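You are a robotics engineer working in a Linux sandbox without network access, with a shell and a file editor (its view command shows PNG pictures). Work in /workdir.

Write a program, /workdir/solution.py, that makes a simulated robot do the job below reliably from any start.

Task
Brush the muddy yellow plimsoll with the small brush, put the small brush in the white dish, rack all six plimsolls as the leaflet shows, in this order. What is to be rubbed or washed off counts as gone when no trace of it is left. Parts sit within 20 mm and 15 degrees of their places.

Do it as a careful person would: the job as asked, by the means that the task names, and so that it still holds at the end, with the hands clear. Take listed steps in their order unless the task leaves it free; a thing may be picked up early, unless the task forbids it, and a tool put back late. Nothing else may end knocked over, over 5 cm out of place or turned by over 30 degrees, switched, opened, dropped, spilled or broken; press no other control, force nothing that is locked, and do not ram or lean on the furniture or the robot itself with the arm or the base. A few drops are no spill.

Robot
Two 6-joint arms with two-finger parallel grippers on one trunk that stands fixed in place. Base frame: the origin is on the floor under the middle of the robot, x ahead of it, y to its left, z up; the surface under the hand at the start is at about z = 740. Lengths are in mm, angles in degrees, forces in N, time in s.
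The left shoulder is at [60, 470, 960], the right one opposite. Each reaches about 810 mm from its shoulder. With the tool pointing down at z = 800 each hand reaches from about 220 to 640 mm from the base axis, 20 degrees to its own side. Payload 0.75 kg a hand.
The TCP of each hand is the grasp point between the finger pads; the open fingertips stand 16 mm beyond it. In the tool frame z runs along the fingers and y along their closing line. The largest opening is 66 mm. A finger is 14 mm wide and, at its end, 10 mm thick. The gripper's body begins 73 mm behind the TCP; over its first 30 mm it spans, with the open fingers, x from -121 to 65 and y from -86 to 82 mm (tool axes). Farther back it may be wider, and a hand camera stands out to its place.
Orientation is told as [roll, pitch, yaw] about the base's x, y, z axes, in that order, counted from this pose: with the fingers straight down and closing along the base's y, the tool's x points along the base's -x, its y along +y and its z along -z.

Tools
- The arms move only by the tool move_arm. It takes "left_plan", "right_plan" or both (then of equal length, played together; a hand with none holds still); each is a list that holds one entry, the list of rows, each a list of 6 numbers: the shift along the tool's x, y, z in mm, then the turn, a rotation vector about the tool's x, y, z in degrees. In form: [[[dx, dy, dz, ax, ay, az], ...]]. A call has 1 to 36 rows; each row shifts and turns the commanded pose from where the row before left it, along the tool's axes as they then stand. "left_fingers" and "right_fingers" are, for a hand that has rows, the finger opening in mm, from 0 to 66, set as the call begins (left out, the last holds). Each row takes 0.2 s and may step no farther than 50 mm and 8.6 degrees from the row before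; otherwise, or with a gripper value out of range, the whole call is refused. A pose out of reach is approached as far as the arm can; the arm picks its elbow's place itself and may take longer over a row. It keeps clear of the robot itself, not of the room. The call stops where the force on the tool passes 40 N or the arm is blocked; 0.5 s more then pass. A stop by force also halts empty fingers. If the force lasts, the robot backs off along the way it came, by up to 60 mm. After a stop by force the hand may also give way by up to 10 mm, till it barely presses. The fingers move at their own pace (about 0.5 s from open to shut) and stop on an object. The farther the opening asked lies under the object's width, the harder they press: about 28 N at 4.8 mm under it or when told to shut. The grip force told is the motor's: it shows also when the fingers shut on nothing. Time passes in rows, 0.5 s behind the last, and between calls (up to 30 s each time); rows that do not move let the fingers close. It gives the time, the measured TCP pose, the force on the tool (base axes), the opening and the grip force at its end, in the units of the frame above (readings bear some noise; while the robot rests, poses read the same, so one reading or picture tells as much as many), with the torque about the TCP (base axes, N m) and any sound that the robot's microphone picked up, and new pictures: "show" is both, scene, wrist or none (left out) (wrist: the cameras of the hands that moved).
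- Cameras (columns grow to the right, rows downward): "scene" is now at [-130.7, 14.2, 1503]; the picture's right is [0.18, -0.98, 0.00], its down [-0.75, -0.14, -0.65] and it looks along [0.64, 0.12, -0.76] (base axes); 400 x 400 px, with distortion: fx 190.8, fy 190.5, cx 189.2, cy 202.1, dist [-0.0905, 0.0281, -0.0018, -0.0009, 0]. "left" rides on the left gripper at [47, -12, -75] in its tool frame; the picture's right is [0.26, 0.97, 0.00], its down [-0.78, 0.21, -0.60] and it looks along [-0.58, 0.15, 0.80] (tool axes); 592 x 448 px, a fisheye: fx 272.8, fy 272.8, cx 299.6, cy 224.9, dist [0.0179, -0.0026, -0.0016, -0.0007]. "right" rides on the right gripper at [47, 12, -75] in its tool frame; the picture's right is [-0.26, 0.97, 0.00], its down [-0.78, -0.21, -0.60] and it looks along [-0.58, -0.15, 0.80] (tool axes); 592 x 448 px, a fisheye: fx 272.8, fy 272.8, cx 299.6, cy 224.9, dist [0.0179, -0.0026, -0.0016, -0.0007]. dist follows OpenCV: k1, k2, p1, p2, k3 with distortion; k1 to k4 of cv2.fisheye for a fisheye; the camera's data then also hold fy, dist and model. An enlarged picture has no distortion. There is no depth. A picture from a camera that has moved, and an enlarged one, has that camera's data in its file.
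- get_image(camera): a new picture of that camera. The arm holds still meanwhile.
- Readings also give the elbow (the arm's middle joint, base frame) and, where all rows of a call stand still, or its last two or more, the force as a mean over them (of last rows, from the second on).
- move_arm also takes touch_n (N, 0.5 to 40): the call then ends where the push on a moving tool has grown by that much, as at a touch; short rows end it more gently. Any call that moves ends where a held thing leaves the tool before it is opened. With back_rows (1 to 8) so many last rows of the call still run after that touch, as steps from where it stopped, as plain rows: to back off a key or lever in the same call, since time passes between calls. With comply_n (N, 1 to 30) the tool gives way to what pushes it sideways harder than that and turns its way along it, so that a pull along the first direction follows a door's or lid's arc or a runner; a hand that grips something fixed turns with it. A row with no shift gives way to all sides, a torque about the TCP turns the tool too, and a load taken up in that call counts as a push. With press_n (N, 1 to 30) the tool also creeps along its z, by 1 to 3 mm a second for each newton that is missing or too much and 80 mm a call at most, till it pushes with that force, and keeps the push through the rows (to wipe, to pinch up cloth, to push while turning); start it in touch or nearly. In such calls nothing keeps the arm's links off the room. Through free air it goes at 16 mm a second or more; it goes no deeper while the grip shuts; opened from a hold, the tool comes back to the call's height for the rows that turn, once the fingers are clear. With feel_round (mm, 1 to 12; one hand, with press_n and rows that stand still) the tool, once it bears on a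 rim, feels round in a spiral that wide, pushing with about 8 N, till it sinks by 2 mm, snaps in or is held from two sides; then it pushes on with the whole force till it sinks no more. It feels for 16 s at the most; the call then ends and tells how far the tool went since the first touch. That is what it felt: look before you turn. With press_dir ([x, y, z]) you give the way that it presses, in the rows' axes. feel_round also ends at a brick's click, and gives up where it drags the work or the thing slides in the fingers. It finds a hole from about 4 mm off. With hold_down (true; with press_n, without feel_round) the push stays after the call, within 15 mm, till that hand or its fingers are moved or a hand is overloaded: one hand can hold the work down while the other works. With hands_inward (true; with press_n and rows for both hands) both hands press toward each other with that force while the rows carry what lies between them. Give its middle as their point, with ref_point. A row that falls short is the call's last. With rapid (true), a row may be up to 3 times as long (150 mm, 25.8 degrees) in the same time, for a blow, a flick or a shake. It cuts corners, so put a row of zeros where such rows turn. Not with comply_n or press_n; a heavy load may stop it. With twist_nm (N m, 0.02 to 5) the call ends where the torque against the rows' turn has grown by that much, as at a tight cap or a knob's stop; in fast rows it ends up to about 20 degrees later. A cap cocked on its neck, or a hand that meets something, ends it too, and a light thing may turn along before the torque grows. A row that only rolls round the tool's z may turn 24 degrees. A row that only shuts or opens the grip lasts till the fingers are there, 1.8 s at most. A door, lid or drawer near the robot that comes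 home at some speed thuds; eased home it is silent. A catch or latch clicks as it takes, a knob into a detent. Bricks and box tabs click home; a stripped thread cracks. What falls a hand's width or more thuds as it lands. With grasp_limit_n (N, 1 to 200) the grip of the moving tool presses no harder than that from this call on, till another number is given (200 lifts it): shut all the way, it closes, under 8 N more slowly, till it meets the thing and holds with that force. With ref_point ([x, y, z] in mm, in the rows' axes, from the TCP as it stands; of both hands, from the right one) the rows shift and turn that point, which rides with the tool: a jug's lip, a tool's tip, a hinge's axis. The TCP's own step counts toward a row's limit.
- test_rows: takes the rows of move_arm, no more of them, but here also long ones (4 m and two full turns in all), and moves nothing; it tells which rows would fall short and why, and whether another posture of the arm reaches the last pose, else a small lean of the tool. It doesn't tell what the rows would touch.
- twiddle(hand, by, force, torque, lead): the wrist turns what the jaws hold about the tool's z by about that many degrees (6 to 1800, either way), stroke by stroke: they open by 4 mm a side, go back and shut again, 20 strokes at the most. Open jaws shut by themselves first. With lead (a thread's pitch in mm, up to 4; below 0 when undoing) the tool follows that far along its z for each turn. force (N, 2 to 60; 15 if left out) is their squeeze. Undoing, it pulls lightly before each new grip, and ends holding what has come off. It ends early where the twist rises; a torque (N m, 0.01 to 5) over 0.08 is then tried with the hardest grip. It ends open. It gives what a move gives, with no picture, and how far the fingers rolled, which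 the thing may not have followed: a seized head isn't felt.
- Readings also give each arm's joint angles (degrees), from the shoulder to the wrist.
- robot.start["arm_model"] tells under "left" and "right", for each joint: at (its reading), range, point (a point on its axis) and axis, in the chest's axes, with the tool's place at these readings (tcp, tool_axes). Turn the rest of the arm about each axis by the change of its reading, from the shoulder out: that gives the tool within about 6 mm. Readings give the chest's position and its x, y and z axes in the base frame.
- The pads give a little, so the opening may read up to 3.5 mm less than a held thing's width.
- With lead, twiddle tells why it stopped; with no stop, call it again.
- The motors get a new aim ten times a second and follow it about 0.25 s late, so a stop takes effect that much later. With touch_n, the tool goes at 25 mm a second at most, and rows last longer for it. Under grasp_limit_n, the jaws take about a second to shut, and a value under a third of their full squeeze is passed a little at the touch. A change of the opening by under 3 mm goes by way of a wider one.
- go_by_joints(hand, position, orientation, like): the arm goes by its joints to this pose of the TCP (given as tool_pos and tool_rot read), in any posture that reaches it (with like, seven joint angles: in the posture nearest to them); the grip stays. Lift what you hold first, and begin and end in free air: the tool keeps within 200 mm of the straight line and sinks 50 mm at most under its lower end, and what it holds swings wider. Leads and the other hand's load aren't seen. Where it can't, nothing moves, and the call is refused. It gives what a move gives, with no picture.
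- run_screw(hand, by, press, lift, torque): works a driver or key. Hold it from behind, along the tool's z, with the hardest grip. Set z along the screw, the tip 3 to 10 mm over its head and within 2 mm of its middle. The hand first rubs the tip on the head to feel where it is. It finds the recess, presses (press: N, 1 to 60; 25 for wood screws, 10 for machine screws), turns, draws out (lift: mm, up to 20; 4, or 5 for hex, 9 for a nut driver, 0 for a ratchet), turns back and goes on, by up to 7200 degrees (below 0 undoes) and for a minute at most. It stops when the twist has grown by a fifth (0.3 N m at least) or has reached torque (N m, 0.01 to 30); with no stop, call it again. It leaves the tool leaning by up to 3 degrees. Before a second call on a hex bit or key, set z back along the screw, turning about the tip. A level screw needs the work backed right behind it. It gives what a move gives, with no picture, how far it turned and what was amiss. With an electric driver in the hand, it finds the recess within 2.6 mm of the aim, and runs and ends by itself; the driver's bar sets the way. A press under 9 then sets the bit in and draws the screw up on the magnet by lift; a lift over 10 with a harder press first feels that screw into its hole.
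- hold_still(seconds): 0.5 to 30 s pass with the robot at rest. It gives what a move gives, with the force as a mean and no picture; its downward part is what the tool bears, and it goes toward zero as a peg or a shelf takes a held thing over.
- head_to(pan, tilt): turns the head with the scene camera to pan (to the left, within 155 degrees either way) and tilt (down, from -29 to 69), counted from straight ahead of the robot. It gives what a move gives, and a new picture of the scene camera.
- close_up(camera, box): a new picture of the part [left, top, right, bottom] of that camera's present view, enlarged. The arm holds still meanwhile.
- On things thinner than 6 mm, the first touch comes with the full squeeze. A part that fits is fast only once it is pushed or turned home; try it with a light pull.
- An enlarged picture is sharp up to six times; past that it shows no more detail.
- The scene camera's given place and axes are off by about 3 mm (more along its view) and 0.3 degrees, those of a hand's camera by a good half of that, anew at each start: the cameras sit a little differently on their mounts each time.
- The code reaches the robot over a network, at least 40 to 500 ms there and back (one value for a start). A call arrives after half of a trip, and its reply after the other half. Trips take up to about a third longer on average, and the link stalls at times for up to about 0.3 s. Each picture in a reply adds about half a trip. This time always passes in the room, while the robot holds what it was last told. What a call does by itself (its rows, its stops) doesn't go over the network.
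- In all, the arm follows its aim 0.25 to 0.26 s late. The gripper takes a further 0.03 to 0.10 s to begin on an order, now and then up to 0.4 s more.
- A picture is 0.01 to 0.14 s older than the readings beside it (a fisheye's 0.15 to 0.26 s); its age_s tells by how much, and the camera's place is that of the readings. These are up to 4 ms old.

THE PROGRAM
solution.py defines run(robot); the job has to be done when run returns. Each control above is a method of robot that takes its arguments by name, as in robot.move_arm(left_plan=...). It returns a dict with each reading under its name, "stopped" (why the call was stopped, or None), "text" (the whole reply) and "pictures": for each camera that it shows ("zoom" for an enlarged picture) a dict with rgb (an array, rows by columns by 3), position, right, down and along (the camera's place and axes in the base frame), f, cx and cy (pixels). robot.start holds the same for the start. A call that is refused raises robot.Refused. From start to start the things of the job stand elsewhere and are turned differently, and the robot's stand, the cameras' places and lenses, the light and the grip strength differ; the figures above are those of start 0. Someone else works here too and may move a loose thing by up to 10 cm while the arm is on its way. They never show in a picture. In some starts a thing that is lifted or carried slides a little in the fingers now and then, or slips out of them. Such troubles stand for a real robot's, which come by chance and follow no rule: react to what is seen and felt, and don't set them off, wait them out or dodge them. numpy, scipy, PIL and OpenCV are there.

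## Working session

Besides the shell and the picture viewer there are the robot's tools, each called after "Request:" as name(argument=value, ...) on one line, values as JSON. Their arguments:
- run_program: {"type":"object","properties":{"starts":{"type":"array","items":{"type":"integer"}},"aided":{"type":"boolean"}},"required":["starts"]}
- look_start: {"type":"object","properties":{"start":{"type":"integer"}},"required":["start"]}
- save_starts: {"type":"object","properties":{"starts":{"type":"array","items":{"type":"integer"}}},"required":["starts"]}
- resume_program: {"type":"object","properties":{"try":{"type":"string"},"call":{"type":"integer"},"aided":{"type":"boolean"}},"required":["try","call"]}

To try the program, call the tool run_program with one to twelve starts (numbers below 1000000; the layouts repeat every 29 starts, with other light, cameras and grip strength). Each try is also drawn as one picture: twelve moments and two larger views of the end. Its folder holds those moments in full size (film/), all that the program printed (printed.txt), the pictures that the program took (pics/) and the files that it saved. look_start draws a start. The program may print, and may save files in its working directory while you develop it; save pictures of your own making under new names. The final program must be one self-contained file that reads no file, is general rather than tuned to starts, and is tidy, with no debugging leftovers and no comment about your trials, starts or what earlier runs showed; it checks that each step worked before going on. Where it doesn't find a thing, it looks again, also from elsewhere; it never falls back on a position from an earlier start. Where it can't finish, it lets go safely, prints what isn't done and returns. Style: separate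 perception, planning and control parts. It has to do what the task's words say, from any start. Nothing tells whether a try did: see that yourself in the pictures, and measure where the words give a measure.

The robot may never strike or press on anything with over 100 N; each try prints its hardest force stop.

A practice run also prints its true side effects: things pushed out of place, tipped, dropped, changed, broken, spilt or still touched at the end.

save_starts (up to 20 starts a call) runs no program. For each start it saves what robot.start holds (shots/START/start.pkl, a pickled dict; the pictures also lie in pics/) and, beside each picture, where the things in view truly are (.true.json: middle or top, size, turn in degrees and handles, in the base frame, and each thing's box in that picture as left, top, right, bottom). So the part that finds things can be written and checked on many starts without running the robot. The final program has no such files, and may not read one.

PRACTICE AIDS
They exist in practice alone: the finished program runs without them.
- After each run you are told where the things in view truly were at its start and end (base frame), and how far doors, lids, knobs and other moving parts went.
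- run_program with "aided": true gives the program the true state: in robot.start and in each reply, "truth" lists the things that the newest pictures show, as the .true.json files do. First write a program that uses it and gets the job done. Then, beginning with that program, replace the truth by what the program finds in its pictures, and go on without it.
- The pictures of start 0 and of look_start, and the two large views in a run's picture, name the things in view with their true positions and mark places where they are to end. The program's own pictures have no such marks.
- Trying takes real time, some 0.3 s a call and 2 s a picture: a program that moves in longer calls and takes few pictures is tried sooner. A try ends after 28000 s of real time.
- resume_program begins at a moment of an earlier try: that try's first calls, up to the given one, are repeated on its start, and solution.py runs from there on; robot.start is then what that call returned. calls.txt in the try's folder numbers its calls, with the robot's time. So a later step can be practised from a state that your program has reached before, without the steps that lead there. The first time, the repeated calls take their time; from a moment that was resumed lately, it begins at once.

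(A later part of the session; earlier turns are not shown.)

```bash
cd /workdir && cat src/p3_perception.py
```

```text
# =============================================================================
# Perception: pictures
# =============================================================================

TABLE_COLOUR = np.array([100.0, 78.0, 64.0])


def ramp(value, low, high):
    return np.clip((value - low) / (high - low), 0, 1).astype(np.float32)


def tints_of(rgb):
    """How much each pixel looks like each material, from 0 to 1, with the table as white balance."""
    rgb = cv2.GaussianBlur(rgb.astype(np.float32), (0, 0), 0.7) + 1
    r, g, b = np.moveaxis(rgb, -1, 0)
    table = (abs(r / g - 1.32) < 0.17) & (abs(g / b - 1.27) < 0.17) & (r > 55) & (r < 170)
    if table.mean() > 0.03:
        gain = TABLE_COLOUR / np.median(rgb[table], axis=0)
        r, g, b = np.moveaxis(rgb * (gain / gain[1] * np.clip(gain[1], 0.8, 1.3)), -1, 0)
    value = np.maximum(np.maximum(r, g), b) + 25
    hue = (g - b) / np.maximum(r - b, 1)
    return {"red": ramp((r - np.maximum(g, b)) / value, 0.22, 0.58) * ramp(hue, 0.42, 0.3),
            "yellow": ramp((np.minimum(r, g) - b) / value, 0.15, 0.6),
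            "blue": ramp((b - np.maximum(r, g)) / value, 0, 0.33),
            "steel": ramp((g - r) / value, -0.13, 0.02) * ramp(g, 0, 110),
            "wood": ramp((r - b) / value, 0.33, 0.5) * ramp(abs(hue - 0.44), 0.24, 0.14),
            "white": ramp(np.minimum(np.minimum(r, g), b), 90, 160),
            "table": ramp(abs((r - b) / value - 0.27), 0.16, 0.1) * ramp(r, 190, 160)}


def sample(image, pixels, outside=0):
    """An image's values at any array of pixel positions."""
    flat_pixels = pixels.reshape(-1, 2).astype(np.float32)
    padded = np.pad(flat_pixels, ((0, -len(flat_pixels) % 512 + 512), (0, 0))).reshape(-1, 512, 2)
    values = cv2.remap(image, padded, None, cv2.INTER_LINEAR, borderValue=outside)
    return values.reshape(-1, *image.shape[2:])[:len(flat_pixels)].reshape(pixels.shape[:-1] + image.shape[2:])


def pose_read(reply, hand):
    pose = shift(*reply[f"{hand}_tool_pos"])
    pose[:3, :3] = Rotation.from_euler("xyz", reply[f"{hand}_tool_rot"], degrees=True).as_matrix()
    return pose @ POINTING_DOWN


class Stance:
    """What the motors of one arm read."""

    def __init__(self, reply, hand):
        self.tool = pose_read(reply, hand)
        self.opening = float(reply[f"{hand}_gripper_width"])
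        self.force = np.array(reply[f"{hand}_ft_force"], float)
        self.joints = np.delete(np.array(reply[f"{hand}_joint angles"], float), 2)
        finer = joints_for(hand, self.tool)
        if finer is not None and abs(finer - self.joints).max() < 0.5:
            self.joints = finer
        self.remainder = inverse(tool_at(hand, self.joints)) @ self.tool


class View:
    """One picture, its lens, and how the arms stood when it was taken."""

    def __init__(self, camera, picture, stances):
        self.camera, self.rgb, self.stances = camera, picture["rgb"], dict(stances)
        self.pose = shift(*picture["position"])
        self.pose[:3, :3] = np.array([picture["right"], picture["down"], picture["along"]]).T
        self.focal = np.array([picture["f"], picture.get("fy", picture["f"])])
        self.centre = np.array([picture["cx"], picture["cy"]])
        self.fisheye = picture.get("model") == "fisheye"
        self.distortion = picture.get("dist")
        self.tints = tints_of(self.rgb)
        self.covered = np.zeros(self.rgb.shape[:2], np.float32)

    def pixels(self, points):
        """Where points, told in the camera's frame, show in the picture."""
        xy, depth, k = points[..., :2], points[..., 2:], self.distortion
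        if self.fisheye:
            off = np.linalg.norm(xy, axis=-1, keepdims=True) + 1e-9
            angle = np.arctan2(off, depth)
            return xy / off * angle * np.polyval([*k[3::-1], 1], angle ** 2) * self.focal + self.centre
        xy = xy / np.maximum(depth, 1e-3)
        if k is not None:
            xy = xy * np.polyval([k[1], k[0], 1], (xy ** 2).sum(-1, keepdims=True))
        return xy * self.focal + self.centre

    def cover(self, parts):
        """Blank out the robot's own parts, given as (pose in the camera's frame, solid)."""
        mask = np.zeros(self.rgb.shape[:2], np.uint8)
        for pose, solid in parts:
            corners = carry(pose, solid.corners)
            points = np.vstack([corners, (corners[:, None] / 2 + corners / 2).reshape(-1, 3)])
            points = points[unit(points)[:, Z] > (0.0 if self.fisheye else 0.3)]
            if len(points) > 2:
                outline = cv2.convexHull(np.clip(self.pixels(points), -9000, 9000).astype(np.int32))
                cv2.fillConvexPoly(mask, outline, 1)
        if self.fisheye:
            rows, columns = np.indices(mask.shape)
            mask[np.hypot(columns - self.centre[X], rows - self.centre[Y]) > 1.06 * self.focal[X]] = 1
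        self.covered = cv2.dilate(mask, np.ones((7, 7))).astype(np.float32)

    def find_edges(self, tint, points, outward, along, radius):
        """Seek the fall of a tint across expected edges: (in sight, found, pixels, directions)."""
        at = self.pixels(points)
        tangent = unit(self.pixels(points + unit(along) / 2) - at)
        normal = tangent[:, ::-1] * (-1, 1)
        normal *= np.sign((normal * (self.pixels(points + unit(outward) / 2) - at)).sum(1))[:, None]
        steps = np.arange(-radius - 3, radius + 4)
        line = at[:, None] + normal[:, None] * steps[:, None]
        value, covered = sample(self.tints[tint], line), sample(self.covered, line, 1) > 0
        fall = (value[:, 1:-5] / 2 + value[:, 2:-4] - value[:, 4:-2] - value[:, 5:-1] / 2) / 1.5
        fall[covered[:, 1:-5] | covered[:, 5:-1]] = 0
        steps = steps[3:-3]
        best = np.clip(np.argmax(fall * (1 - 0.4 * (steps / radius) ** 2), 1), 1, len(steps) - 2)
        before, peak, after = (fall[np.arange(len(at)), best + k] for k in (-1, 0, 1))
        offset = steps[best] + np.clip((before - after) / 2 / np.minimum(before - 2 * peak + after, -1e-6), -1, 1)
        in_sight = ~covered[:, radius + 1:radius + 6].any(1)
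        return in_sight, in_sight & (peak > 0.25), at + normal * offset[:, None], normal

    def score(self, marks, poses):
        """How well the picture bears out a shape's marks, for each of many poses in the camera's frame."""
        total = 0
        for tint, weight, points in marks:
            placed = np.einsum("nij,mj->nmi", poses[:, :3, :3], points) + poses[:, None, :3, 3]
            total = total + weight * sample(self.tints[tint], self.pixels(placed)).mean(1)
        return total


# =============================================================================
# Perception: the model of the room
# =============================================================================

@dataclass
class Thing:
    name: str
    shape: object
    anchor: np.ndarray      # rough pose, in the base frame or, while held, in the tool's
    hand: str = None        # the hand that holds it


@dataclass
class Fit:
    """The outcome of fitting the model to a picture."""
    values: np.ndarray
    spread: np.ndarray
    counts: dict            # per thing: outline points found, and expected in sight

    def share(self, name):
        found, expected = self.counts.get(name, (0, 0))
        return found / max(expected, 1)

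    def shows(self, name, least=0.55):
        return self.counts.get(name, (0, 0))[0] >= 25 and self.share(name) > least

    def lacks(self, name):
        return self.counts.get(name, (0, 0))[1] >= 40 and self.share(name) < 0.4


class World:
    """A Kalman filter over the things' poses, the scene camera's mount and the arms' errors.

    An arm has 18 values: joint offsets, the pose of its shoulder and of its camera's mount.
    """

    ARM_SPREAD = [1, 0.7, 0.7, 3, 3, 2] + [9, 6, 4, 0.5, 0.5, 0.5] + [1.7, 1.7, 1.5, 0.2, 0.2, 0.2]
    SCENE_SPREAD = [3, 3, 5, 0.35, 0.35, 0.35]
    JITTER = [0.5, 0.5, 0.5, 0.12, 0.12, 0.12]
    UNKNOWN, SET_DOWN = [15, 15, 0.4, 0.3, 0.3, 12], [4, 4, 0.6, 0.5, 0.5, 4]
    IN_HAND = [5, 1.5, 5, 3, 8, 3]
    DRIFT, SLIDE = [0.3, 0.3, 0, 0, 0, 0.3], [2, 0.3, 2, 0.7, 4, 0.7]

    def __init__(self):
        self.values, self.spread = np.zeros(0), np.zeros((0, 0))
        self.slots, self.things, self.stances = {}, {}, {}
        self.reset("jitter", self.JITTER)
        self.reset("scene", self.SCENE_SPREAD)
        for hand in HANDS:
            self.reset(hand, self.ARM_SPREAD)

    def reset(self, name, spread):
        if name not in self.slots:
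            self.slots[name] = np.arange(len(spread)) + len(self.values)
            self.values, self.spread = np.pad(self.values, (0, len(spread))), np.pad(self.spread, (0, len(spread)))
        slot = self.slots[name]
        self.values[slot] = self.spread[slot] = self.spread[:, slot] = 0
        self.spread[slot, slot] = np.square(spread)

    def put(self, name, shape, anchor, spread, hand=None):
        self.things[name] = Thing(name, shape, anchor, hand)
        self.reset(name, spread)

    def held_by(self, hand):
        return next((name for name, thing in self.things.items() if thing.hand == hand), None)

    # ---- poses

    def shoulder_error(self, hand, values):
        return nudge(SHOULDER[hand], values[self.slots[hand]][6:12]) @ inverse(SHOULDER[hand])

    def tool_for(self, hand, joints, values=None):
        """Where the tool truly is when the joints read so."""
        values = self.values if values is None else values
        return self.shoulder_error(hand, values) @ tool_at(hand, joints + values[self.slots[hand]][:6])

    def joints_for(self, hand, tool):
        """What the joints have to read for the tool to be truly there, or None."""
        joints = joints_for(hand, inverse(self.shoulder_error(hand, self.values)) @ tool)
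        return None if joints is None else joints - self.values[self.slots[hand]][:6]

    def tool(self, hand, stances=None, values=None):
        stance = (stances or self.stances)[hand]
        return self.tool_for(hand, stance.joints, values) @ stance.remainder

    def grip(self, name, values=None):
        """A thing's pose in its parent frame: the tool's while held, else the base's."""
        return nudge(self.things[name].anchor, (self.values if values is None else values)[self.slots[name]])

    def pose(self, name, stances=None, values=None):
        hand, pose = self.things[name].hand, self.grip(name, values)
        return self.tool(hand, stances, values) @ pose if hand else pose

    def camera(self, view, values=None):
        values = self.values if values is None else values
        pose = view.pose
        if view.camera in HANDS:
            mount = inverse(view.stances[view.camera].tool) @ pose
            pose = self.tool(view.camera, view.stances, values) @ nudge(mount, values[self.slots[view.camera]][12:])
        else:
            pose = pose @ nudge(np.eye(4), values[self.slots["scene"]])
        return nudge(pose, values[self.slots["jitter"]])

    def solids(self, names, stances=None, values=None):
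        poses = {name: self.pose(name, stances, values) for name in names}
        return [(poses[name], solid) for name in names for solid in self.things[name].shape.solids]

    def arm_solids(self, hand, stances=None):
        stance, tool = (stances or self.stances)[hand], self.tool(hand, stances)
        return (finger_solids(tool, stance.opening) + [(tool, solid) for solid in HAND_BODY]
                + [(link, ARM_LINK) for link in arm_frames(hand, stance.joints)[:2]])

    def view(self, camera, picture):
        view = View(camera, picture, self.stances)
        self.reset("jitter", self.JITTER)
        parts = []
        for hand in HANDS:
            solids = self.arm_solids(hand)
            parts += solids[:len(FINGERS)] if hand == camera else solids
        to_camera = inverse(self.camera(view))
        view.cover([(to_camera @ pose, solid) for pose, solid in parts])
        return view

    # ---- fitting

    def seen_from(self, view, names, values):
        to_camera = inverse(self.camera(view, values))
        return np.array([to_camera @ self.pose(name, view.stances, values) for name in names])

    def match(self, view, name, values, radius, solids):
        """A thing's outline points with the edges found for them, and how many should be in sight."""
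        local = self.seen_from(view, [name], values)[0]
        pose, eye = self.pose(name, view.stances, values), self.camera(view, values)[:3, 3]
        rows, expected = [], 0
        for tint, points, outward, along in self.things[name].shape.edges(inverse(local)[:3, 3]):
            in_sight, found, pixels, normals = view.find_edges(
                tint, carry(local, points), outward @ local[:3, :3].T, along @ local[:3, :3].T, radius)
            placed = carry(pose, points)
            for back, solid in solids:
                if in_sight.any():
                    in_sight[in_sight] = ~solid.hides(carry(back, eye), carry(back, placed[in_sight]))
            rows.append(np.c_[points, pixels, normals][found & in_sight])
            expected += int(in_sight.sum())
        return np.vstack(rows), expected

    def fit(self, view, names, radii, start=None):
        """Fit the cameras' errors and the named things to the picture's edges; changes nothing."""
        values = self.values.copy() if start is None else start
        prior = np.linalg.inv(self.spread)
        arms = {view.camera} | {self.things[name].hand for name in names} - {None}
        free = np.concatenate([self.slots[key] for key in ("jitter", *arms, *names)])
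        for radius in radii:
            solids = {name: [(inverse(pose), solid) for pose, solid in self.solids([name], view.stances, values)]
                      for name in self.things}
            matches = [self.match(view, name, values, radius,
                                  [s for key in solids if key != name for s in solids[key]]) for name in names]
            rows = np.vstack([found for found, _ in matches])
            owner = np.repeat(np.arange(len(names)), [len(found) for found, _ in matches])
            points, pixels, normals = np.c_[rows[:, :3], np.ones(len(rows))], rows[:, 3:5], rows[:, 5:]
            poses = self.seen_from(view, names, values)
            changes = np.array([self.seen_from(view, names, values + 0.01 * (np.arange(len(values)) == k)) - poses
                                for k in free]) / 0.01
            local = np.einsum("nij,nj->ni", poses[owner, :3], points)
            at = view.pixels(local)
            slope = np.stack([((view.pixels(local + 0.01 * e) - at) * normals).sum(1) / 0.01 for e in np.eye(3)], 1)
            jacobian = np.zeros((len(rows), len(values)))
            jacobian[:, free] = np.einsum("ni,knij,nj->nk", slope, changes[:, owner, :3], points)
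            grain = np.hypot(1.0, 0.6 * view.focal[X] / np.linalg.norm(local, axis=1))
            misses, step = ((at - pixels) * normals).sum(1), np.zeros(len(values))
            for _ in range(4):
                left = misses + jacobian @ step
                weight = 1 / (1 + (left / (grain * radius / 4)) ** 2) / (2.5 * grain) ** 2
                information = prior + jacobian.T @ (jacobian * weight[:, None])
                step = -np.linalg.solve(information, jacobian.T @ (weight * misses) + prior @ (values - self.values))
            values = values + step
        good = abs(misses + jacobian @ step) < 1.3 * grain
        counts = {name: (int(good[owner == k].sum()), matches[k][1]) for k, name in enumerate(names)}
        return Fit(values, np.linalg.inv(information), counts)

    def accept(self, fit):
        self.values, self.spread = fit.values, (fit.spread + fit.spread.T) / 2

    def observe(self, view, radii=(10, 7, 5, 4), start=None):
        """Take in a picture; things that it does not bear out are left as they were."""
        for name, thing in self.things.items():
            if thing.shape is not RACK:
                slot = self.slots[name]
                self.spread[slot, slot] += np.square(self.SLIDE if thing.hand else self.DRIFT)
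        first = self.fit(view, list(self.things), radii, start)
        sound = [name for name in self.things if first.share(name) > 0.45]
        if sound:
            values = first.values.copy()
            for name in set(self.things) - set(sound):
                values[self.slots[name]] = self.values[self.slots[name]]
            second = self.fit(view, sound, radii[-2:], values)
            if sum(second.counts[name][0] for name in sound) >= 40:
                self.accept(second)
            first.counts.update(second.counts)
        return first

    def calibrate(self, view):
        """Take in a hand's picture while its camera may still be degrees off; tells if that worked."""
        names = [name for name, thing in self.things.items() if thing.shape is not LEAFLET]
        camera, angles = self.camera(view), np.arange(-10, 10.1, 1.25)
        turns = [np.r_[0, 0, 0, camera[:3, :3] @ (a, b, c)] for a in angles for b in angles for c in (-4, 0, 4)]
        to_camera = np.array([inverse(nudge(camera, step)) for step in turns])
        scores = sum(view.score(self.things[name].shape.marks, to_camera @ self.pose(name, view.stances))
                     for name in names)
        start = self.values.copy()
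        start[self.slots["jitter"]] = turns[np.argmax(scores)]
        trial = self.fit(view, names, (18, 14, 10, 7, 5, 4), start)
        found, expected = np.sum(list(trial.counts.values()), axis=0)
        if found < 150 or found < 0.55 * expected:
            return False
        self.observe(view, (5, 4), trial.values)
        return True

    # ---- searching

    def guesses(self, view, shape, rest, count):
        """The likeliest poses of a shape that lies as `rest` does, anywhere on that level."""
        tint, anchor = shape.anchor[0], carry(rest, shape.anchor[1])
        to_camera = inverse(self.camera(view))
        xs, ys = np.meshgrid(np.arange(120, 1000, 6.0), np.arange(-700, 850, 6.0))
        spots = np.c_[xs.ravel(), ys.ravel(), np.full(xs.size, anchor[Z])]
        strength = sample(cv2.dilate(view.tints[tint], np.ones((3, 3))), view.pixels(carry(to_camera, spots)))
        spots = spots[strength > 0.45]
        spots = spots[::len(spots) // 3000 + 1]
        poses, scores = [], []
        for yaw in shape.yaws if len(spots) else ():
            turned = np.tile(turn(Z, yaw) @ rest, (len(spots), 1, 1))
            turned[:, :3, 3] += spots - carry(turn(Z, yaw), anchor)
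            poses.append(turned)
            scores.append(view.score(shape.marks, to_camera @ turned))
        if not poses:
            return []
        poses, scores, best = np.concatenate(poses), np.concatenate(scores), []
        while len(best) < count and scores.max() > 0.15:
            best.append(poses[np.argmax(scores)])
            near = np.linalg.norm(poses[:, :3, 3] - best[-1][:3, 3], axis=1) < 25
            scores[near & (poses[:, :3, X] @ best[-1][:3, X] > 0.5)] = 0
        return best

    def try_at(self, view, name, shape, pose, spread=UNKNOWN, hand=None):
        """The pose that a thing settles to from a guess, and its Fit; changes nothing."""
        saved = self.values.copy(), self.spread.copy(), dict(self.slots), dict(self.things)
        self.put(name, shape, pose, spread, hand)
        fit = self.fit(view, [name], (14, 10, 7, 5, 4))
        pose = self.grip(name, fit.values)
        self.values, self.spread, self.slots, self.things = saved
        return pose, fit

    def vacant(self, name, shape, pose):
        """Whether no other known thing takes up that place."""
        core = carry(pose, [solid.middle for solid in shape.solids])
        others = [key for key, thing in self.things.items() if key != name and thing.shape is not DISH]
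        return all(solid.distance(carry(inverse(place), core)).min() > 0 for place, solid in self.solids(others))

    def search(self, view, name, shape, rests, least):
        """Seek a thing all over a picture; enters it if that share of its outline is borne out."""
        best = None
        for rest in rests:
            for guess in self.guesses(view, shape, rest, 5):
                if self.vacant(name, shape, guess):
                    pose, fit = self.try_at(view, name, shape, guess)
                    if fit.shows(name, least):
                        best, least = pose, fit.share(name)
        if best is not None:
            self.put(name, shape, best, self.SET_DOWN)
            self.accept(self.fit(view, [name], (5, 4)))
        return best is not None
```

```bash
cd /workdir && cat src/p4_planning.py
```

```text
# =============================================================================
# Planning
# =============================================================================

JOINT_LOW = np.array([-170, -90, 30, -130, 18, -170])
JOINT_HIGH = np.array([170, 66, 160, 130, 120, 170])
LEANS = (0, 10, -10, 20, -20, 30, -30, 40, -40)
HOVER = 70.0
PLAY = 16.0         # by how much the fingers are wider than what they come down on
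PARKED = {"left": shift(250, 600, 1080) @ POINTING_DOWN, "right": shift(250, -560, 1080) @ POINTING_DOWN}


def raised(pose, height):
    return shift(z=height) @ pose


def hand_points(opening):
    return np.vstack([finger_points(opening), BODY_SKIN])


class Obstacles:
    """A snapshot of placed solids above the table."""

    def __init__(self, parts):
        self.parts = [(inverse(pose), solid) for pose, solid in parts]
        corners = [carry(pose, solid.corners) for pose, solid in parts]
        self.low = np.array([c.min(0) for c in corners]).reshape(-1, 3)
        self.high = np.array([c.max(0) for c in corners]).reshape(-1, 3)

    def clearance(self, pose, points, enough=30.0):
        """The least distance of the placed points from any solid, up to what is enough."""
        points = carry(pose, points)
        near = ((self.low - enough < points.max(0)) & (self.high + enough > points.min(0))).all(1)
        least = min(enough, 2 * (points[:, Z].min() - TABLE_Z))
        for k in np.flatnonzero(near):
            back, solid = self.parts[k]
            least = min(least, solid.distance(carry(back, points)).min())
        return least


@dataclass
class Leg:
    """One hand takes a thing with the tool at `grasp` in the thing's frame, and sets it down at `goal`."""
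    hand: str
    grasp: np.ndarray
    goal: np.ndarray
    cost: float


class Planner:
    def __init__(self, world):
        self.world = world

    def obstacles(self, but=(), arm=None):
        parts = self.world.solids([name for name in self.world.things if name not in but])
        return Obstacles(parts + (self.world.arm_solids(arm) if arm else []))

    def reach(self, hand, tool):
        """The joint readings for a tool pose, or None where the arm would be near a limit."""
        joints = self.world.joints_for(hand, tool)
        return joints if joints is not None and (joints > JOINT_LOW).all() and (joints < JOINT_HIGH).all() else None

    # ---- grasps

    @staticmethod
    def grasps(shape):
        """(cost, tool pose in the thing's frame): across its width, leaning along its length."""
        return [(cost + (lean / 25) ** 2, shift(*point) @ turn(Y, lean) @ turn(Z, flip) @ POINTING_DOWN)
                for cost, point in shape.holds for lean in LEANS for flip in (0, 180)]

    def strain(self, hand, tool):
        """A cost for being at a pose and above it with a stretched arm; infinite out of reach."""
        joints = [self.reach(hand, raised(tool, height)) for height in (HOVER, 0)]
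        if any(q is None for q in joints) or abs(joints[0] - joints[1]).max() > 45:
            return np.inf
        return sum(ramp(q[2], 50, 30) + ramp(q[4], 35, 18) for q in joints) / 2

    @staticmethod
    def tightness(shape, pose, grasp, obstacles):
        """A cost for coming down on a thing with open fingers; infinite where the hand would touch."""
        if min(s.distance(carry(grasp, BODY_SKIN)).min() for s in shape.solids) < 6:
            return np.inf
        points = hand_points(shape.width + PLAY)
        room = min(obstacles.clearance(raised(pose @ grasp, height), points, 12) for height in (0, 20, 40))
        return ((12 - room) / 4) ** 2 if room > 2 else np.inf

    def grasp_costs(self, name, pose, obstacles, wanted=None):
        """The cost of each grasp of each hand, with the thing at a pose; only of the wanted ones if given."""
        shape = self.world.things[name].shape
        grasps = self.grasps(shape)
        costs = np.full((len(HANDS), len(grasps)), np.inf)
        for k, (cost, grasp) in enumerate(grasps):
            for h, hand in enumerate(HANDS):
                if wanted is None or wanted[h, k]:
                    costs[h, k] = cost / 2 + self.strain(hand, pose @ grasp)
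            if np.isfinite(costs[:, k]).any():
                costs[:, k] += self.tightness(shape, pose, grasp, obstacles)
        return costs

    def cheapest(self, name, costs, goal):
        h, k = np.unravel_index(np.argmin(costs), costs.shape)
        return Leg(HANDS[h], self.grasps(self.world.things[name].shape)[k][1], goal, costs[h, k])

    def next_leg(self, name, goals, stops, into=()):
        """The first leg of the cheapest way to one of the goals: straight there, or by way of a stop."""
        obstacles = self.obstacles([name])
        taking = self.grasp_costs(name, self.world.pose(name), obstacles)
        if not np.isfinite(taking).any():
            raise Trouble(f"no hand can get at the {name}")
        leaving = [self.grasp_costs(name, goal, self.obstacles([name, *into])) for goal in goals]
        best = min((self.cheapest(name, taking + costs, goal) for costs, goal in zip(leaving, goals)),
                   key=lambda leg: leg.cost)
        leaving = np.min(leaving, axis=0)
        for price, stop in stops() if best.cost > 5 else ():
            there = self.grasp_costs(name, stop, obstacles, np.isfinite(taking) | np.isfinite(leaving))
            leg = self.cheapest(name, taking + there + (there + leaving).min() + price + 2, stop)
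            best = min(best, leg, key=lambda leg: leg.cost)
        if not np.isfinite(best.cost):
            raise Trouble(f"no way was found to move the {name}")
        return best

    # ---- free places

    def free_places(self, name, ground, count=60):
        """(cost, pose): roomy places between the arms, on the table's known ground or on the rack."""
        shape, rack = self.world.things[name].shape, self.world.pose("rack")
        obstacles, upper = self.obstacles([name]), shape.skin[shape.skin[:, Z] > 14]
        places = []
        for x, y, yaw in grid(np.arange(200, 600, 25), np.arange(-200, 201, 25), np.arange(-180, 180, 22.5)):
            pose = flat(x, y, TABLE_Z, yaw)
            if ground.distance(carry(pose, shape.skin * (1, 1, 0))).max() < 0:
                room = obstacles.clearance(pose, upper, 28)
                if room > 14:
                    places.append(((28 - room) / 14 + abs(y) / 300, pose))
        places.sort(key=lambda place: place[0])
        places = places[:4 * count][::max(1, min(4, len(places) // count))]
        beside = self.obstacles([name, "rack"])
        for y in np.arange(-200, 201, 25) if isinstance(shape, Plimsoll) else ():
            for yaw in (0, 180):
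                pose = rack @ flat(0, y, RACK.TOP, yaw)
                if abs(pose[Y, 3]) < 120 and beside.clearance(pose, upper) > 20:
                    places.append((2.0, pose))
        return places

    # ---- paths

    def lifted(self, hand, tool, height, drawn_in):
        """Joints for the tool at least so high and drawn in towards the shoulder, further if need be."""
        inward = unit((SHOULDER[hand][:3, 3] - tool[:3, 3]) * (1, 1, 0))
        for far in np.arange(drawn_in, drawn_in + 160, 20):
            joints = self.reach(hand, shift(*inward * far) @ raised(tool, max(0, height - tool[Z, 3])))
            if joints is not None:
                return joints
        return None

    def line(self, hand, goal):
        """Joint waypoints that take the tool straight to a pose."""
        start = self.world.tool(hand)
        far, turned = gap(start, goal)
        parts = np.linspace(0, 1, int(max(far / 10, turned / 4)) + 2)[1:]
        path = [self.world.joints_for(hand, blend(start, goal, part)) for part in parts]
        if any(joints is None for joints in path):
            raise Trouble(f"the {hand} hand can't reach that far")
        return path

    def route(self, hand, goal, opening):
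        """Joint waypoints that take the hand and its load to a pose, clear of everything."""
        world, held = self.world, self.world.held_by(hand)
        start, first, last = world.tool(hand), world.stances[hand].joints, self.reach(hand, goal)
        if last is None:
            raise Trouble(f"the {hand} hand can't reach that far")
        points = hand_points(opening)
        if held:
            points = np.vstack([points, carry(world.grip(held), world.things[held].shape.skin)])
        obstacles = self.obstacles([held], other(hand))
        ends = [(tool[:3, 3], obstacles.clearance(tool, points) - 3) for tool in (start, goal)]

        def spare(path):
            least = np.inf
            for a, b in zip([first] + path, path):
                for joints in np.linspace(a, b, int((abs(b - a) / (2, 2, 2, 5, 4, 6)).max()) + 2)[1:]:
                    tool = world.tool_for(hand, joints)
                    needed = min(22, *(room + np.linalg.norm(tool[:3, 3] - end) / 8 for end, room in ends))
                    least = min(least, obstacles.clearance(tool, points) - needed)
                    if least < -12:
                        return least
            return least

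        paths = [[last]]
        for drawn_in, height in itertools.product((0, 70, 150), (870, 910, 950, 1000, 1060)):
            out, back = (self.lifted(hand, tool, height, drawn_in) for tool in (start, goal))
            paths += [[joints for joints in via if joints is not None] + [last] for via in ([out], [back], [out, back])]
        best, most = None, -12
        for path in paths:
            room = spare(path)
            if room >= 0:
                return path
            if room > most:
                best, most = path, room
        if best is None:
            raise Trouble(f"no clear path was found for the {hand} hand")
        return best

    def lookouts(self, hand, point):
        """Tool poses from which the hand's camera sees a point, each from another side."""
        towards = (point - SHOULDER[hand][:3, 3]) * (1, 1, 0)
        bearing = np.degrees(np.arctan2(towards[Y], towards[X]))
        spot = SHOULDER[hand][:3, 3] + unit(towards) * np.clip(np.linalg.norm(towards) - 60, 300, 500)
        return [flat(spot[X], spot[Y], height, bearing + yaw) @ POINTING_DOWN
                for height, yaw in ((960, 0), (925, 50), (925, -50))]
```

```bash
cd /workdir && cat src/p5_control.py
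```

```text
# =============================================================================
# Control: the arms
# =============================================================================

BRISK, CAREFUL, CREEPING = 35.0, 14.0, 5.0      # mm a row
MOST_ROWS, STILL = 36, [0.0] * 6


def between(a, b):
    """Joint angles in small steps from a, exclusive, to b."""
    return np.linspace(a, b, int(abs(b - a).max() / 0.5) + 2)[1:]


class Arm:
    """Turns joint paths into rows, leading each joint by the lag that its friction causes."""

    def __init__(self, hand):
        self.hand, self.opening, self.opening_sent = hand, FULLY_OPEN, None
        self.learnt = np.zeros((2, 6))

    def lag(self, joints):
        """Command less reading when running forwards and backwards; the shoulder's grows with the reach."""
        reach = np.hypot(*(tool_at(self.hand, joints) - SHOULDER[self.hand])[:2, 3]) / 500
        return self.learnt + [[0.1, 0.35 - 0.7 * reach, 0.15, 0.2, 0.2, 0.2],
                              [-0.1, -0.25 - 1.55 * reach, -0.7, -0.2, -0.25, -0.2]]

    def rest_at(self, stance):
        """Take the command to be where the arm stands, as it is after a stop."""
        self.aim, self.aimed, self.run = stance.tool, stance.joints, np.zeros(6)

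    def rows(self, stance, path, pace):
        """Rows along the waypoints, of at most `pace` mm each and slowing down at the end."""
        aims, lead, self.run = [self.aimed], self.aimed - stance.joints, np.zeros(6)
        way = np.zeros(6)
        for a, b in zip([stance.joints] + path, path):
            self.run = np.where(self.run * (b - a) < 0, 0, self.run) + b - a
            way = np.where(abs(self.run) > 0.15, np.sign(self.run), way)
            aims += list(between(a, b) + np.select([way > 0, way < 0], self.lag(b), lead))
        fine = [self.aim] + [tool_at(self.hand, joints) for a, b in zip(aims, aims[1:]) for joints in between(a, b)]
        steps = np.array([gap(a, b) for a, b in zip(fine, fine[1:])])
        done = np.r_[0, np.cumsum(np.maximum(steps[:, 0] / pace, steps[:, 1] / min(7.5, pace / 3)))]
        sizes = np.r_[0.5, np.ones(max(0, int(done[-1]))), 0.5, 0.2]
        rows = []
        for place in np.interp(np.cumsum(sizes) / sizes.sum() * done[-1], done, np.arange(len(fine))):
            k = min(int(place), len(fine) - 2)
            aim = blend(fine[k], fine[k + 1], place - k)
            rows.append(step_between(self.aim, aim).tolist())
            self.aim = aim
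        self.aimed = aims[-1]
        return rows

    def learn(self, stance):
        """Joints that have just run some way show their lag in that direction."""
        surplus = self.aimed - stance.joints - self.lag(stance.joints)
        self.learnt = np.clip(self.learnt + np.array([self.run > 0.8, self.run < -0.8]) * surplus / 2, -0.7, 0.7)


class Motion:
    """Moves the hands and keeps the world's record of how they stand."""

    def __init__(self, robot, world, planner):
        self.robot, self.world, self.planner = robot, world, planner
        self.arms = {hand: Arm(hand) for hand in HANDS}
        for hand, arm in self.arms.items():
            # Sending the arm to where it stands makes its commanded pose known.
            arm.rest_at(Stance(robot.start, hand))
            self.note(robot.go_by_joints(hand=hand, position=list(robot.start[f"{hand}_tool_pos"]),
                                         orientation=list(robot.start[f"{hand}_tool_rot"]),
                                         like=list(robot.start[f"{hand}_joint angles"])))

    def note(self, reply):
        self.world.stances = {hand: Stance(reply, hand) for hand in HANDS}

    def send(self, hand, rows, **options):
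        arm = self.arms[hand]
        for first in range(0, len(rows), MOST_ROWS):
            orders = {f"{hand}_plan": [rows[first:first + MOST_ROWS]]}
            if arm.opening != arm.opening_sent:
                orders[f"{hand}_fingers"] = arm.opening_sent = float(arm.opening)
            reply = self.robot.move_arm(**orders, **options)
            self.note(reply)
            if reply["stopped"] or "out of reach" in reply["text"]:
                arm.rest_at(self.world.stances[hand])
                raise Trouble(f"the {hand} arm stopped: {reply['stopped'] or 'out of reach'}")
        return reply

    def follow(self, hand, path, pace, free=True):
        """Go along joint waypoints; only moves through free air tell the joints' lag."""
        arm = self.arms[hand]
        self.send(hand, arm.rows(self.world.stances[hand], path, pace) + [STILL] * 2)
        if free:
            arm.learn(self.world.stances[hand])

    def travel(self, hand, tool):
        self.follow(hand, self.planner.route(hand, tool, self.arms[hand].opening), BRISK)

    def slide(self, hand, tool, pace=CAREFUL, free=True):
        self.follow(hand, self.planner.line(hand, tool), pace, free)

    def settle(self, hand, tool, pace=CAREFUL):
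        """Go straight to a pose, and correct once if the hand is not there."""
        for _ in range(2):
            self.slide(hand, tool, pace)
            miss = gap(self.world.tool(hand), tool)[0]
            if miss > 12:
                raise Trouble(f"the {hand} hand is held up {miss:.0f} mm short of its aim")
            if miss < 3.5:
                return

    def fingers(self, hand, opening):
        self.arms[hand].opening = opening
        self.send(hand, [STILL] * 4)
        return self.world.stances[hand].opening

    def park(self, hand):
        if gap(self.world.tool(hand), PARKED[hand])[0] > 40:
            self.travel(hand, PARKED[hand])


# =============================================================================
# Control: the cameras
# =============================================================================

SHAPES = {"rack": RACK, "leaflet": LEAFLET, "dish": DISH, **PLIMSOLLS, "brush": BRUSH}
WORK_AREA = grid((170, 760), (-520, 720), [TABLE_Z])


class Lookout:
    """Takes pictures and keeps the world up to date with them."""

    def __init__(self, robot, world, motion):
        self.robot, self.world, self.motion = robot, world, motion
        self.head = View("scene", robot.start["pictures"]["scene"], world.stances)

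    def from_hand(self, hand):
        return self.world.view(hand, self.motion.send(hand, [STILL], show="wrist")["pictures"][hand])

    def zoom(self, whole, points, least):
        """An enlarged square of a camera's picture around the points, at least so many pixels wide."""
        pixels = whole.pixels(carry(inverse(self.world.camera(whole)), points))
        size = np.array(whole.rgb.shape[1::-1])
        side = min(max(least, np.ptp(pixels, axis=0).max()), size.min())
        corner = np.clip((pixels.min(0) + pixels.max(0) - side) / 2, 0, size - side)
        reply = self.robot.close_up(camera=whole.camera, box=[int(v) for v in (*corner, *(corner + side))])
        return self.world.view(whole.camera, reply["pictures"]["zoom"])

    def overview(self):
        return self.zoom(self.head, WORK_AREA, 100)

    def close_view(self, point, taken=()):
        """The sharpest picture of a place from the head; one already taken, if it is well inside that."""
        for view in taken:
            pixel = view.pixels(carry(inverse(self.world.camera(view)), point))
            if abs(pixel / view.rgb.shape[1::-1] - 0.5).max() < 0.24:
                return view
        return self.zoom(self.head, [point], 66)

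    def rests(self, name):
        """The ways in which a thing may be lying."""
        levels = [TABLE_Z] + ([TABLE_Z + RACK.TOP] if name in PLIMSOLLS else [])
        return [shift(z=level) for level in levels]

    def find(self, name, overview, taken):
        world, shape, rests = self.world, SHAPES[name], self.rests(name)
        if shape in (RACK, LEAFLET):
            return world.search(overview, name, shape, rests, 0.5)
        tried = []
        for rest in rests:
            for guess in world.guesses(overview, shape, rest, 6):
                if world.vacant(name, shape, guess):
                    view = self.close_view(guess[:3, 3], taken)
                    if view not in taken:
                        taken.append(view)
                    if view not in tried and world.search(view, name, shape, rests, 0.76):
                        return True
                    tried.append(view)
        return False

    def survey(self):
        """Find, from the head, all that isn't known; returns what is still missing."""
        overview, taken = self.overview(), []
        missing = [name for name in SHAPES if name not in self.world.things and not self.find(name, overview, taken)]
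        for view in taken:
            self.world.observe(view)
        return missing

    def calibrate(self, hand, poses):
        known = 0
        for tool in poses:
            self.motion.travel(hand, tool)
            view = self.from_hand(hand)
            known += bool(self.world.observe(view) if known else self.world.calibrate(view))
        if known < 2:
            raise Trouble(f"the {hand} camera's pictures don't match the head's")

    def confirm(self, hand, name):
        """Look with the hand; the thing has to be where it is thought to be."""
        fit = self.world.observe(self.from_hand(hand))
        if not fit.shows(name):
            raise Trouble(f"the {name} is not where it was")
        return fit


# =============================================================================
# Control: taking and leaving
# =============================================================================

class Handling:
    def __init__(self, world, planner, motion, lookout):
        self.world, self.planner, self.motion, self.lookout = world, planner, motion, lookout

    def grip(self, hand, name, grasp):
        """Come down on a thing, looking on the way, and shut the fingers on it."""
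        world, motion, shape = self.world, self.motion, SHAPES[name]
        motion.arms[hand].opening = shape.width + PLAY
        motion.travel(hand, raised(world.pose(name) @ grasp, HOVER))
        for height in (38, 0):
            self.lookout.confirm(hand, name)
            motion.settle(hand, raised(world.pose(name) @ grasp, height))
        pose = world.pose(name)
        width = motion.fingers(hand, 0)
        if abs(width - shape.width) > 9:
            raise Trouble(f"the fingers shut to {width:.0f} mm on the {name}")
        world.put(name, shape, inverse(world.tool(hand)) @ pose, World.IN_HAND, hand)

    def pick(self, hand, name, grasp):
        self.grip(hand, name, grasp)
        self.motion.slide(hand, raised(self.world.tool(hand), HOVER))
        self.lookout.confirm(hand, name)

    def let_go(self, hand):
        """Open the fingers a little and draw them up."""
        world, name = self.world, self.world.held_by(hand)
        pose = world.pose(name)
        self.motion.fingers(hand, SHAPES[name].width + 12)
        world.put(name, SHAPES[name], flat(*pose[:3, 3], yaw_of(pose)), [4, 4, 3, 2, 2, 4])
        self.motion.slide(hand, raised(world.tool(hand), HOVER))
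        self.lookout.confirm(hand, name)

    def place(self, hand, goal):
        world, motion, name = self.world, self.motion, self.world.held_by(hand)
        motion.travel(hand, raised(goal @ inverse(world.grip(name)), HOVER))
        for height in (30, 6):
            self.lookout.confirm(hand, name)
            motion.settle(hand, raised(goal @ inverse(world.grip(name)), height))
        motion.slide(hand, raised(goal @ inverse(world.grip(name)), -1), CREEPING, free=False)
        self.let_go(hand)
```

```bash
cd /workdir && for f in debug.py e1.py e3.py e4.py harness.py t6.py sheet.py util.py; do echo "#### $f"; cat dev/$f; done
```

```text
#### debug.py

# ---- development only
import pickle, time
def overlay(world, view, scale=2, names=None):
    im = cv2.resize(view.rgb, None, fx=scale, fy=scale)
    m = cv2.resize(view.covered, None, fx=scale, fy=scale) > 0.5
    im[m] = im[m] * 0.7 + np.array([0, 0, 60])
    for name in names or world.things:
        local = world.seen_from(view, [name], world.values)[0]
        for tint, p, o, a in world.things[name].shape.edges(inverse(local)[:3, 3]):
            q = carry(local, p)
            for uv in view.pixels(q[unit(q)[:, 2] > 0.2]):
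                cv2.circle(im, tuple(np.clip(np.round((uv + .5) * scale - .5), -999, 9999).astype(int)), 1, (0, 255, 0), -1)
    return im

np.set_printoptions(precision=1, suppress=True, linewidth=200)
class Spy:
    """Wraps the robot: logs calls."""
    def __init__(self, robot):
        self.robot, self.start, self.Refused, self.log, self.truth = robot, robot.start, robot.Refused, [], {}
    def __getattr__(self, name):
        def call(**k):
            r = getattr(self.robot, name)(**k)
            self.n = len(self.log) + 1
            self.log.append((name, k, r))
            for t in r.get('truth', []) or []:
                if 'centre' in t: self.truth[t['name'].replace('muddy', 'left')] = t
            if name == 'move_arm':
                h = 'left' if 'left_plan' in k else 'right'
                print(f"  #{self.n} t{r['t']:.0f} {h} rows {len(k[h+'_plan'][0])} pos {r[h+'_tool_pos']} F {r[h+'_ft_force']} w {r[h+'_gripper_width']} g {r[h+'_grasp_force']}", r['stopped'] or '', *[l for l in r['text'].splitlines() if 'sound' in l or 'reach' in l])
            return r
        return call
_obs = World.observe
_count = [0]
def _observe(self, view, *a, **k):
    fit = _obs(self, view, *a, **k)
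    _count[0] += 1
    print(f"  obs {_count[0]} {view.camera}", ' '.join(f"{''.join(w[0] for w in n.split()) if ' ' in n else n}:{a}/{b}" for n, (a, b) in fit.counts.items() if b > 10),
          *[f"grip {step_between(t.anchor, self.grip(n))}" for n, t in self.things.items() if t.hand])
    cv2.imwrite(f'obs{_count[0]:03d}.jpg', overlay(self, view, 1)[:, :, ::-1])
    return fit
World.observe = _observe
_follow = Motion.follow
def _fo(self, hand, path, *a, **k):
    _follow(self, hand, path, *a, **k)
    s = self.world.stances[hand]; arm = self.arms[hand]
    with np.printoptions(precision=2):
        print('     miss', (tool_at(hand, s.joints) - tool_at(hand, path[-1]))[:3, 3].round(1), 'q', s.joints.round(), 'run', arm.run.round(1), 'lag', arm.aimed - s.joints)
Motion.follow = _fo
LAGS = []
_learn = Arm.learn
def _le(self, stance):
    LAGS.append((self.hand, stance.joints, self.run.copy(), self.aimed - stance.joints, self.opening)); pickle.dump(LAGS, open('lags.pkl', 'wb'))
    _learn(self, stance)
Arm.learn = _le
def rectify(world, view, name, scale=8):
    """The toe of a shoe seen from straight above."""
    shape = world.things[name].shape
    P = shape.surface(8, 14, 200, 200)[0].reshape(-1, 3)
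    from scipy.interpolate import griddata
    xs, ys = np.meshgrid(np.arange(20, 78, 1 / scale), np.arange(29, -29, -1 / scale))
    z = griddata(P[::7, :2], P[::7, 2], (xs, ys), fill_value=12)
    return sample(view.rgb, view.pixels(carry(world.seen_from(view, [name], world.values)[0], np.stack([xs, ys, z], -1))))
#### e1.py

def run(robot):
    robot = Spy(robot)
    world = World(); planner = Planner(world); motion = Motion(robot, world, planner)
    lookout = Lookout(robot, world, motion); handling = Handling(world, planner, motion, lookout)
    for h in HANDS: motion.park(h)
    print('missing', lookout.survey())
    for n in world.things: print(n, world.pose(n)[:3, 3], round(yaw_of(world.pose(n))))
    for h, n in (('left', 'right yellow plimsoll'), ('right', 'left red plimsoll')):
        lookout.calibrate(h, planner.lookouts(h, world.pose(n)[:3, 3])); motion.park(h)
    ground = Solid(np.vstack([carry(p, s.corners) for p, s in world.solids(world.things)] + [[[400, 0, 0]]]) * (1, 1, 0) + np.array([[[0, 0, 700]], [[0, 0, 800]]]).reshape(2, 1, 3)[0] ) if 0 else None
    pts = np.vstack([carry(p, s.corners) for p, s in world.solids(world.things)]) * (1, 1, 0)
    ground = Solid(np.vstack([pts, pts + (0, 0, 1000)]))
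    def move(name, goals, into=()):
        for _ in range(3):
            t0 = time.time()
            leg = planner.next_leg(name, goals(), lambda: planner.free_places(name, ground), into)
            print(name, leg.hand, 'cost', leg.cost, 'goal', leg.goal[:3, 3], yaw_of(leg.goal), 'grasp', leg.grasp[:3, 3], leg.grasp[:3, 2], 'plan s', time.time() - t0)
            motion.park(other(leg.hand))
            handling.pick(leg.hand, name, leg.grasp)
            handling.place(leg.hand, leg.goal)
            print('placed', step_between(leg.goal, world.pose(name)))
            if any(gap(leg.goal, g)[0] < 10 and gap(leg.goal, g)[1] < 10 for g in goals()): return
    try:
        move('brush', lambda: [world.pose('dish') @ flat(0, 0, DISH_FLOOR, a) for a in (0, 180)], ['dish'])
        for n, s in PLIMSOLLS.items(): move(n, lambda: [world.pose('rack') @ RACK.place_of(s)])
        for h in HANDS: motion.park(h)
    except Trouble as t: print('TROUBLE', t)
#### e3.py

def run(robot):
    robot = Spy(robot)
    world = World(); planner = Planner(world); motion = Motion(robot, world, planner)
    lookout = Lookout(robot, world, motion); handling = Handling(world, planner, motion, lookout)
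    for h in HANDS: motion.park(h)
    print('missing', lookout.survey())
    M = 'left yellow plimsoll'
    for h, n in (('left', M), ('right', 'left red plimsoll')):
        lookout.calibrate(h, planner.lookouts(h, world.pose(n)[:3, 3])); motion.park(h)
    shots = []
    def inspect():
        toe = carry(world.pose(M), (54, -3, 27))
        t = [t for t in [flat(*toe[:2], 900, yaw) @ turn(Y, -lean) @ POINTING_DOWN @ shift(x=-5) for lean in (0, 10, 20) for yaw in (-60, -90, -30)] if planner.reach('left', t) is not None][0]
        motion.travel('left', t)
        v = lookout.from_hand('left'); world.observe(v)
        z = lookout.zoom(v, carry(world.pose(M), grid((20, 80), (-30, 30), [20])), 75)
        shots.append(rectify(world, z, M)); cv2.imwrite('toe.png', np.hstack(shots)[:, :, ::-1])
        print('shoe', world.pose(M)[:3, 3], yaw_of(world.pose(M)))
        motion.park('left')
    inspect()
    def brush_at(u, h, b):
        return world.pose(M) @ shift(54, 0, 27.5) @ turn(Y, 15) @ shift(z=h) @ turn(Z, b) @ shift(x=u)
    costs = planner.grasp_costs('brush', world.pose('brush'), planner.obstacles(['brush']))[1]
    c, grasp, rev = min(((costs[k] + max(planner.strain('right', brush_at(u, 0, rev) @ g) for u in (-18, 18)) + abs(g[0, 3]) / 15, g, rev) for k, (_, g) in enumerate(planner.grasps(BRUSH)) for rev in range(-180, 180, 15)), key=lambda t: t[0])
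    print('grasp', c, grasp, rev)
    handling.pick('right', 'brush', grasp)
    def tool(u, h): return brush_at(u, h, rev) @ inverse(world.grip('brush'))
    for depth, n in ((2, 1), (5, 1), (8, 2), (8, 4)):
        motion.travel('right', tool(0, 60)); lookout.confirm('right', 'brush')
        motion.settle('right', tool(0, 15))
        motion.slide('right', tool(0, -depth), CREEPING, False)
        print('height', (inverse(tool(0, 0)) @ world.tool('right'))[:3, 3])
        for k in range(n):
            for u in (18, -18):
                motion.slide('right', tool(u, -depth), 10, False)
                print('height', (inverse(tool(u, 0)) @ world.tool('right'))[:3, 3])
        world.observe(lookout.from_hand('right'))
        motion.slide('right', tool(0, 60)); motion.park('right')
        inspect()
#### e4.py

def run(robot):
    robot = Spy(robot)
    world = World(); planner = Planner(world); motion = Motion(robot, world, planner)
    lookout = Lookout(robot, world, motion); handling = Handling(world, planner, motion, lookout)
    for h in HANDS: motion.park(h)
    print('missing', lookout.survey())
    lookout.calibrate('right', planner.lookouts('right', world.pose('left red plimsoll')[:3, 3]))
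    h = 'right'
    def relook():
        old = world.pose('brush'); del world.things['brush']
        v = lookout.from_hand(h); print('found', world.search(v, 'brush', BRUSH, [shift(z=TABLE_Z)], 0.6)); world.observe(v)
        print('MOVED', step_between(old, world.pose('brush')))
    for opening, depth, move in ((0, 5, (0, -15)), (0, 10, (0, -15)), (40, 8, (0, -15)), (0, 8, (25, 0))):
        motion.fingers(h, opening)
        tip = world.pose('brush') @ shift(0, 0, 31.5) @ turn(Z, 90) @ turn(Y, -20) @ POINTING_DOWN @ shift(z=-16)
        print('clear', planner.obstacles(['brush']).clearance(tip, hand_points(opening)))
        motion.travel(h, raised(tip, 60)); lookout.confirm(h, 'brush')
        tip = world.pose('brush') @ shift(0, 0, 31.5) @ turn(Z, 90) @ turn(Y, -20) @ POINTING_DOWN @ shift(z=-16)
        motion.settle(h, raised(tip, 12))
        motion.slide(h, raised(tip, -depth), CREEPING, False)
        print('height', (world.tool(h) - tip)[:3, 3])
        motion.slide(h, shift(*move) @ raised(tip, -depth), CREEPING, False)
        print('height', (world.tool(h) - tip)[:3, 3])
        motion.slide(h, raised(world.tool(h), 70))
        motion.fingers(h, 66)
        relook()
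#### harness.py
import sys,time,pickle,json; sys.path.insert(0,'/workdir/dev')
exec(open('/workdir/dev/lib.py').read())
np.set_printoptions(precision=1,suppress=True,linewidth=190)
LAY=pickle.load(open('/workdir/dev/layouts.pkl','rb'))
def stance(hand,tool,opening=66):
    s=Stance.__new__(Stance);s.tool=tool;s.joints=joints_for(hand,tool);s.opening=opening;s.remainder=np.eye(4);return s
def make(s):
    w=World();w.stances={h:stance(h,PARKED[h]) for h in HANDS}
    for n,p in LAY[s].items():
        if n=='leaflet': p=p.copy();p[0,3]=max(p[0,3],LAY[s]['rack'][0,3]+92)
        w.put(n,SHAPES[n],p,w.SET_DOWN)
    return w,Planner(w)
#### t6.py
exec(open('/workdir/dev/harness.py').read())
M='left yellow plimsoll'
for s in range(29):
    w,pl=make(s)
    c=pl.grasp_costs('brush',w.pose('brush'),pl.obstacles(['brush']))
    best=[]
    for k,(_,g) in enumerate(pl.grasps(BRUSH)):
        if np.isfinite(c[1,k]):
            for b in range(-180,180,30):
                t=w.pose(M)@shift(54,-3,27.5)@turn(Y,15)@turn(Z,b)@g
                best.append((c[1,k]+pl.strain('right',t),k,b))
    sh=[pl.grasp_costs(n,w.pose(n),pl.obstacles([n])).min(1) for n in PLIMSOLLS]
    print(s,(LAY[s]['brush']-LAY[s]['rack'])[:2,3],round(yaw_of(LAY[s]['brush'])),c.min(1),np.isfinite(c).sum(1),np.array(min(best)) if best else None,*sh)
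#### sheet.py
import sys; sys.path.insert(0,'/workdir/dev')
from util import *
import glob
run=glob.glob(f'/workdir/runs/{int(sys.argv[1]):03d}_*')[int(os.environ.get('K',0))] if sys.argv[1].isdigit() else sys.argv[1]
ims=[]
for a in sys.argv[2:]:
    f=f'{run}/obs{int(a):03d}.jpg' if a.isdigit() else sorted(glob.glob(f'{run}/{a}*'))[-1]
    im=cv2.imread(f)[:,:,::-1];k=min(592/im.shape[1],448/im.shape[0]);im=cv2.resize(im,None,fx=k,fy=k)
    c=np.zeros((448,592,3),np.uint8);c[:im.shape[0],:im.shape[1]]=im;cv2.putText(c,a,(3,14),0,.5,(255,255,0));ims.append(c)
save('m',tile(ims,min(3,len(ims))))
#### util.py
import sys; sys.path.insert(0,'/workdir/dev')
from base import *
import cv2
def ray(pic,uv):
    uv=np.atleast_2d(np.array(uv,float))
    x=(uv[:,0]-pic['cx'])/pic['f'];y=(uv[:,1]-pic['cy'])/pic.get('fy',pic['f'])
    if pic.get('model')=='fisheye':
        td=np.hypot(x,y);th=td.copy();k=pic['dist']
        for _ in range(8): th=td/(1+k[0]*th**2+k[1]*th**4+k[2]*th**6+k[3]*th**8)
        d=np.c_[x/td*np.sin(th),y/td*np.sin(th),np.cos(th)]
    else: d=np.c_[x,y,np.ones_like(x)]
    d=d@np.array([pic['right'],pic['down'],pic['along']])
    return d/np.linalg.norm(d,axis=1)[:,None]
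def onz(pic,uv,z):
    d=ray(pic,uv);p=np.array(pic['position']);return p+d*((z-p[2])/d[:,2])[:,None]
def tile(ims,n):
    ims=list(ims)
    while len(ims)%n: ims.append(np.zeros_like(ims[0]))
    return np.vstack([np.hstack(ims[i:i+n]) for i in range(0,len(ims),n)])
def save(name,rgb): cv2.imwrite('/workdir/dev/'+name+'.png',np.ascontiguousarray(rgb[:,:,::-1]))
def loadpic(path):
    p=json.load(open(path.replace('.png','.json')))
    p={k:(np.array(v) if isinstance(v,list) else v) for k,v in p.items()}
    p['rgb']=cv2.imread(path)[:,:,::-1].copy();return p
```

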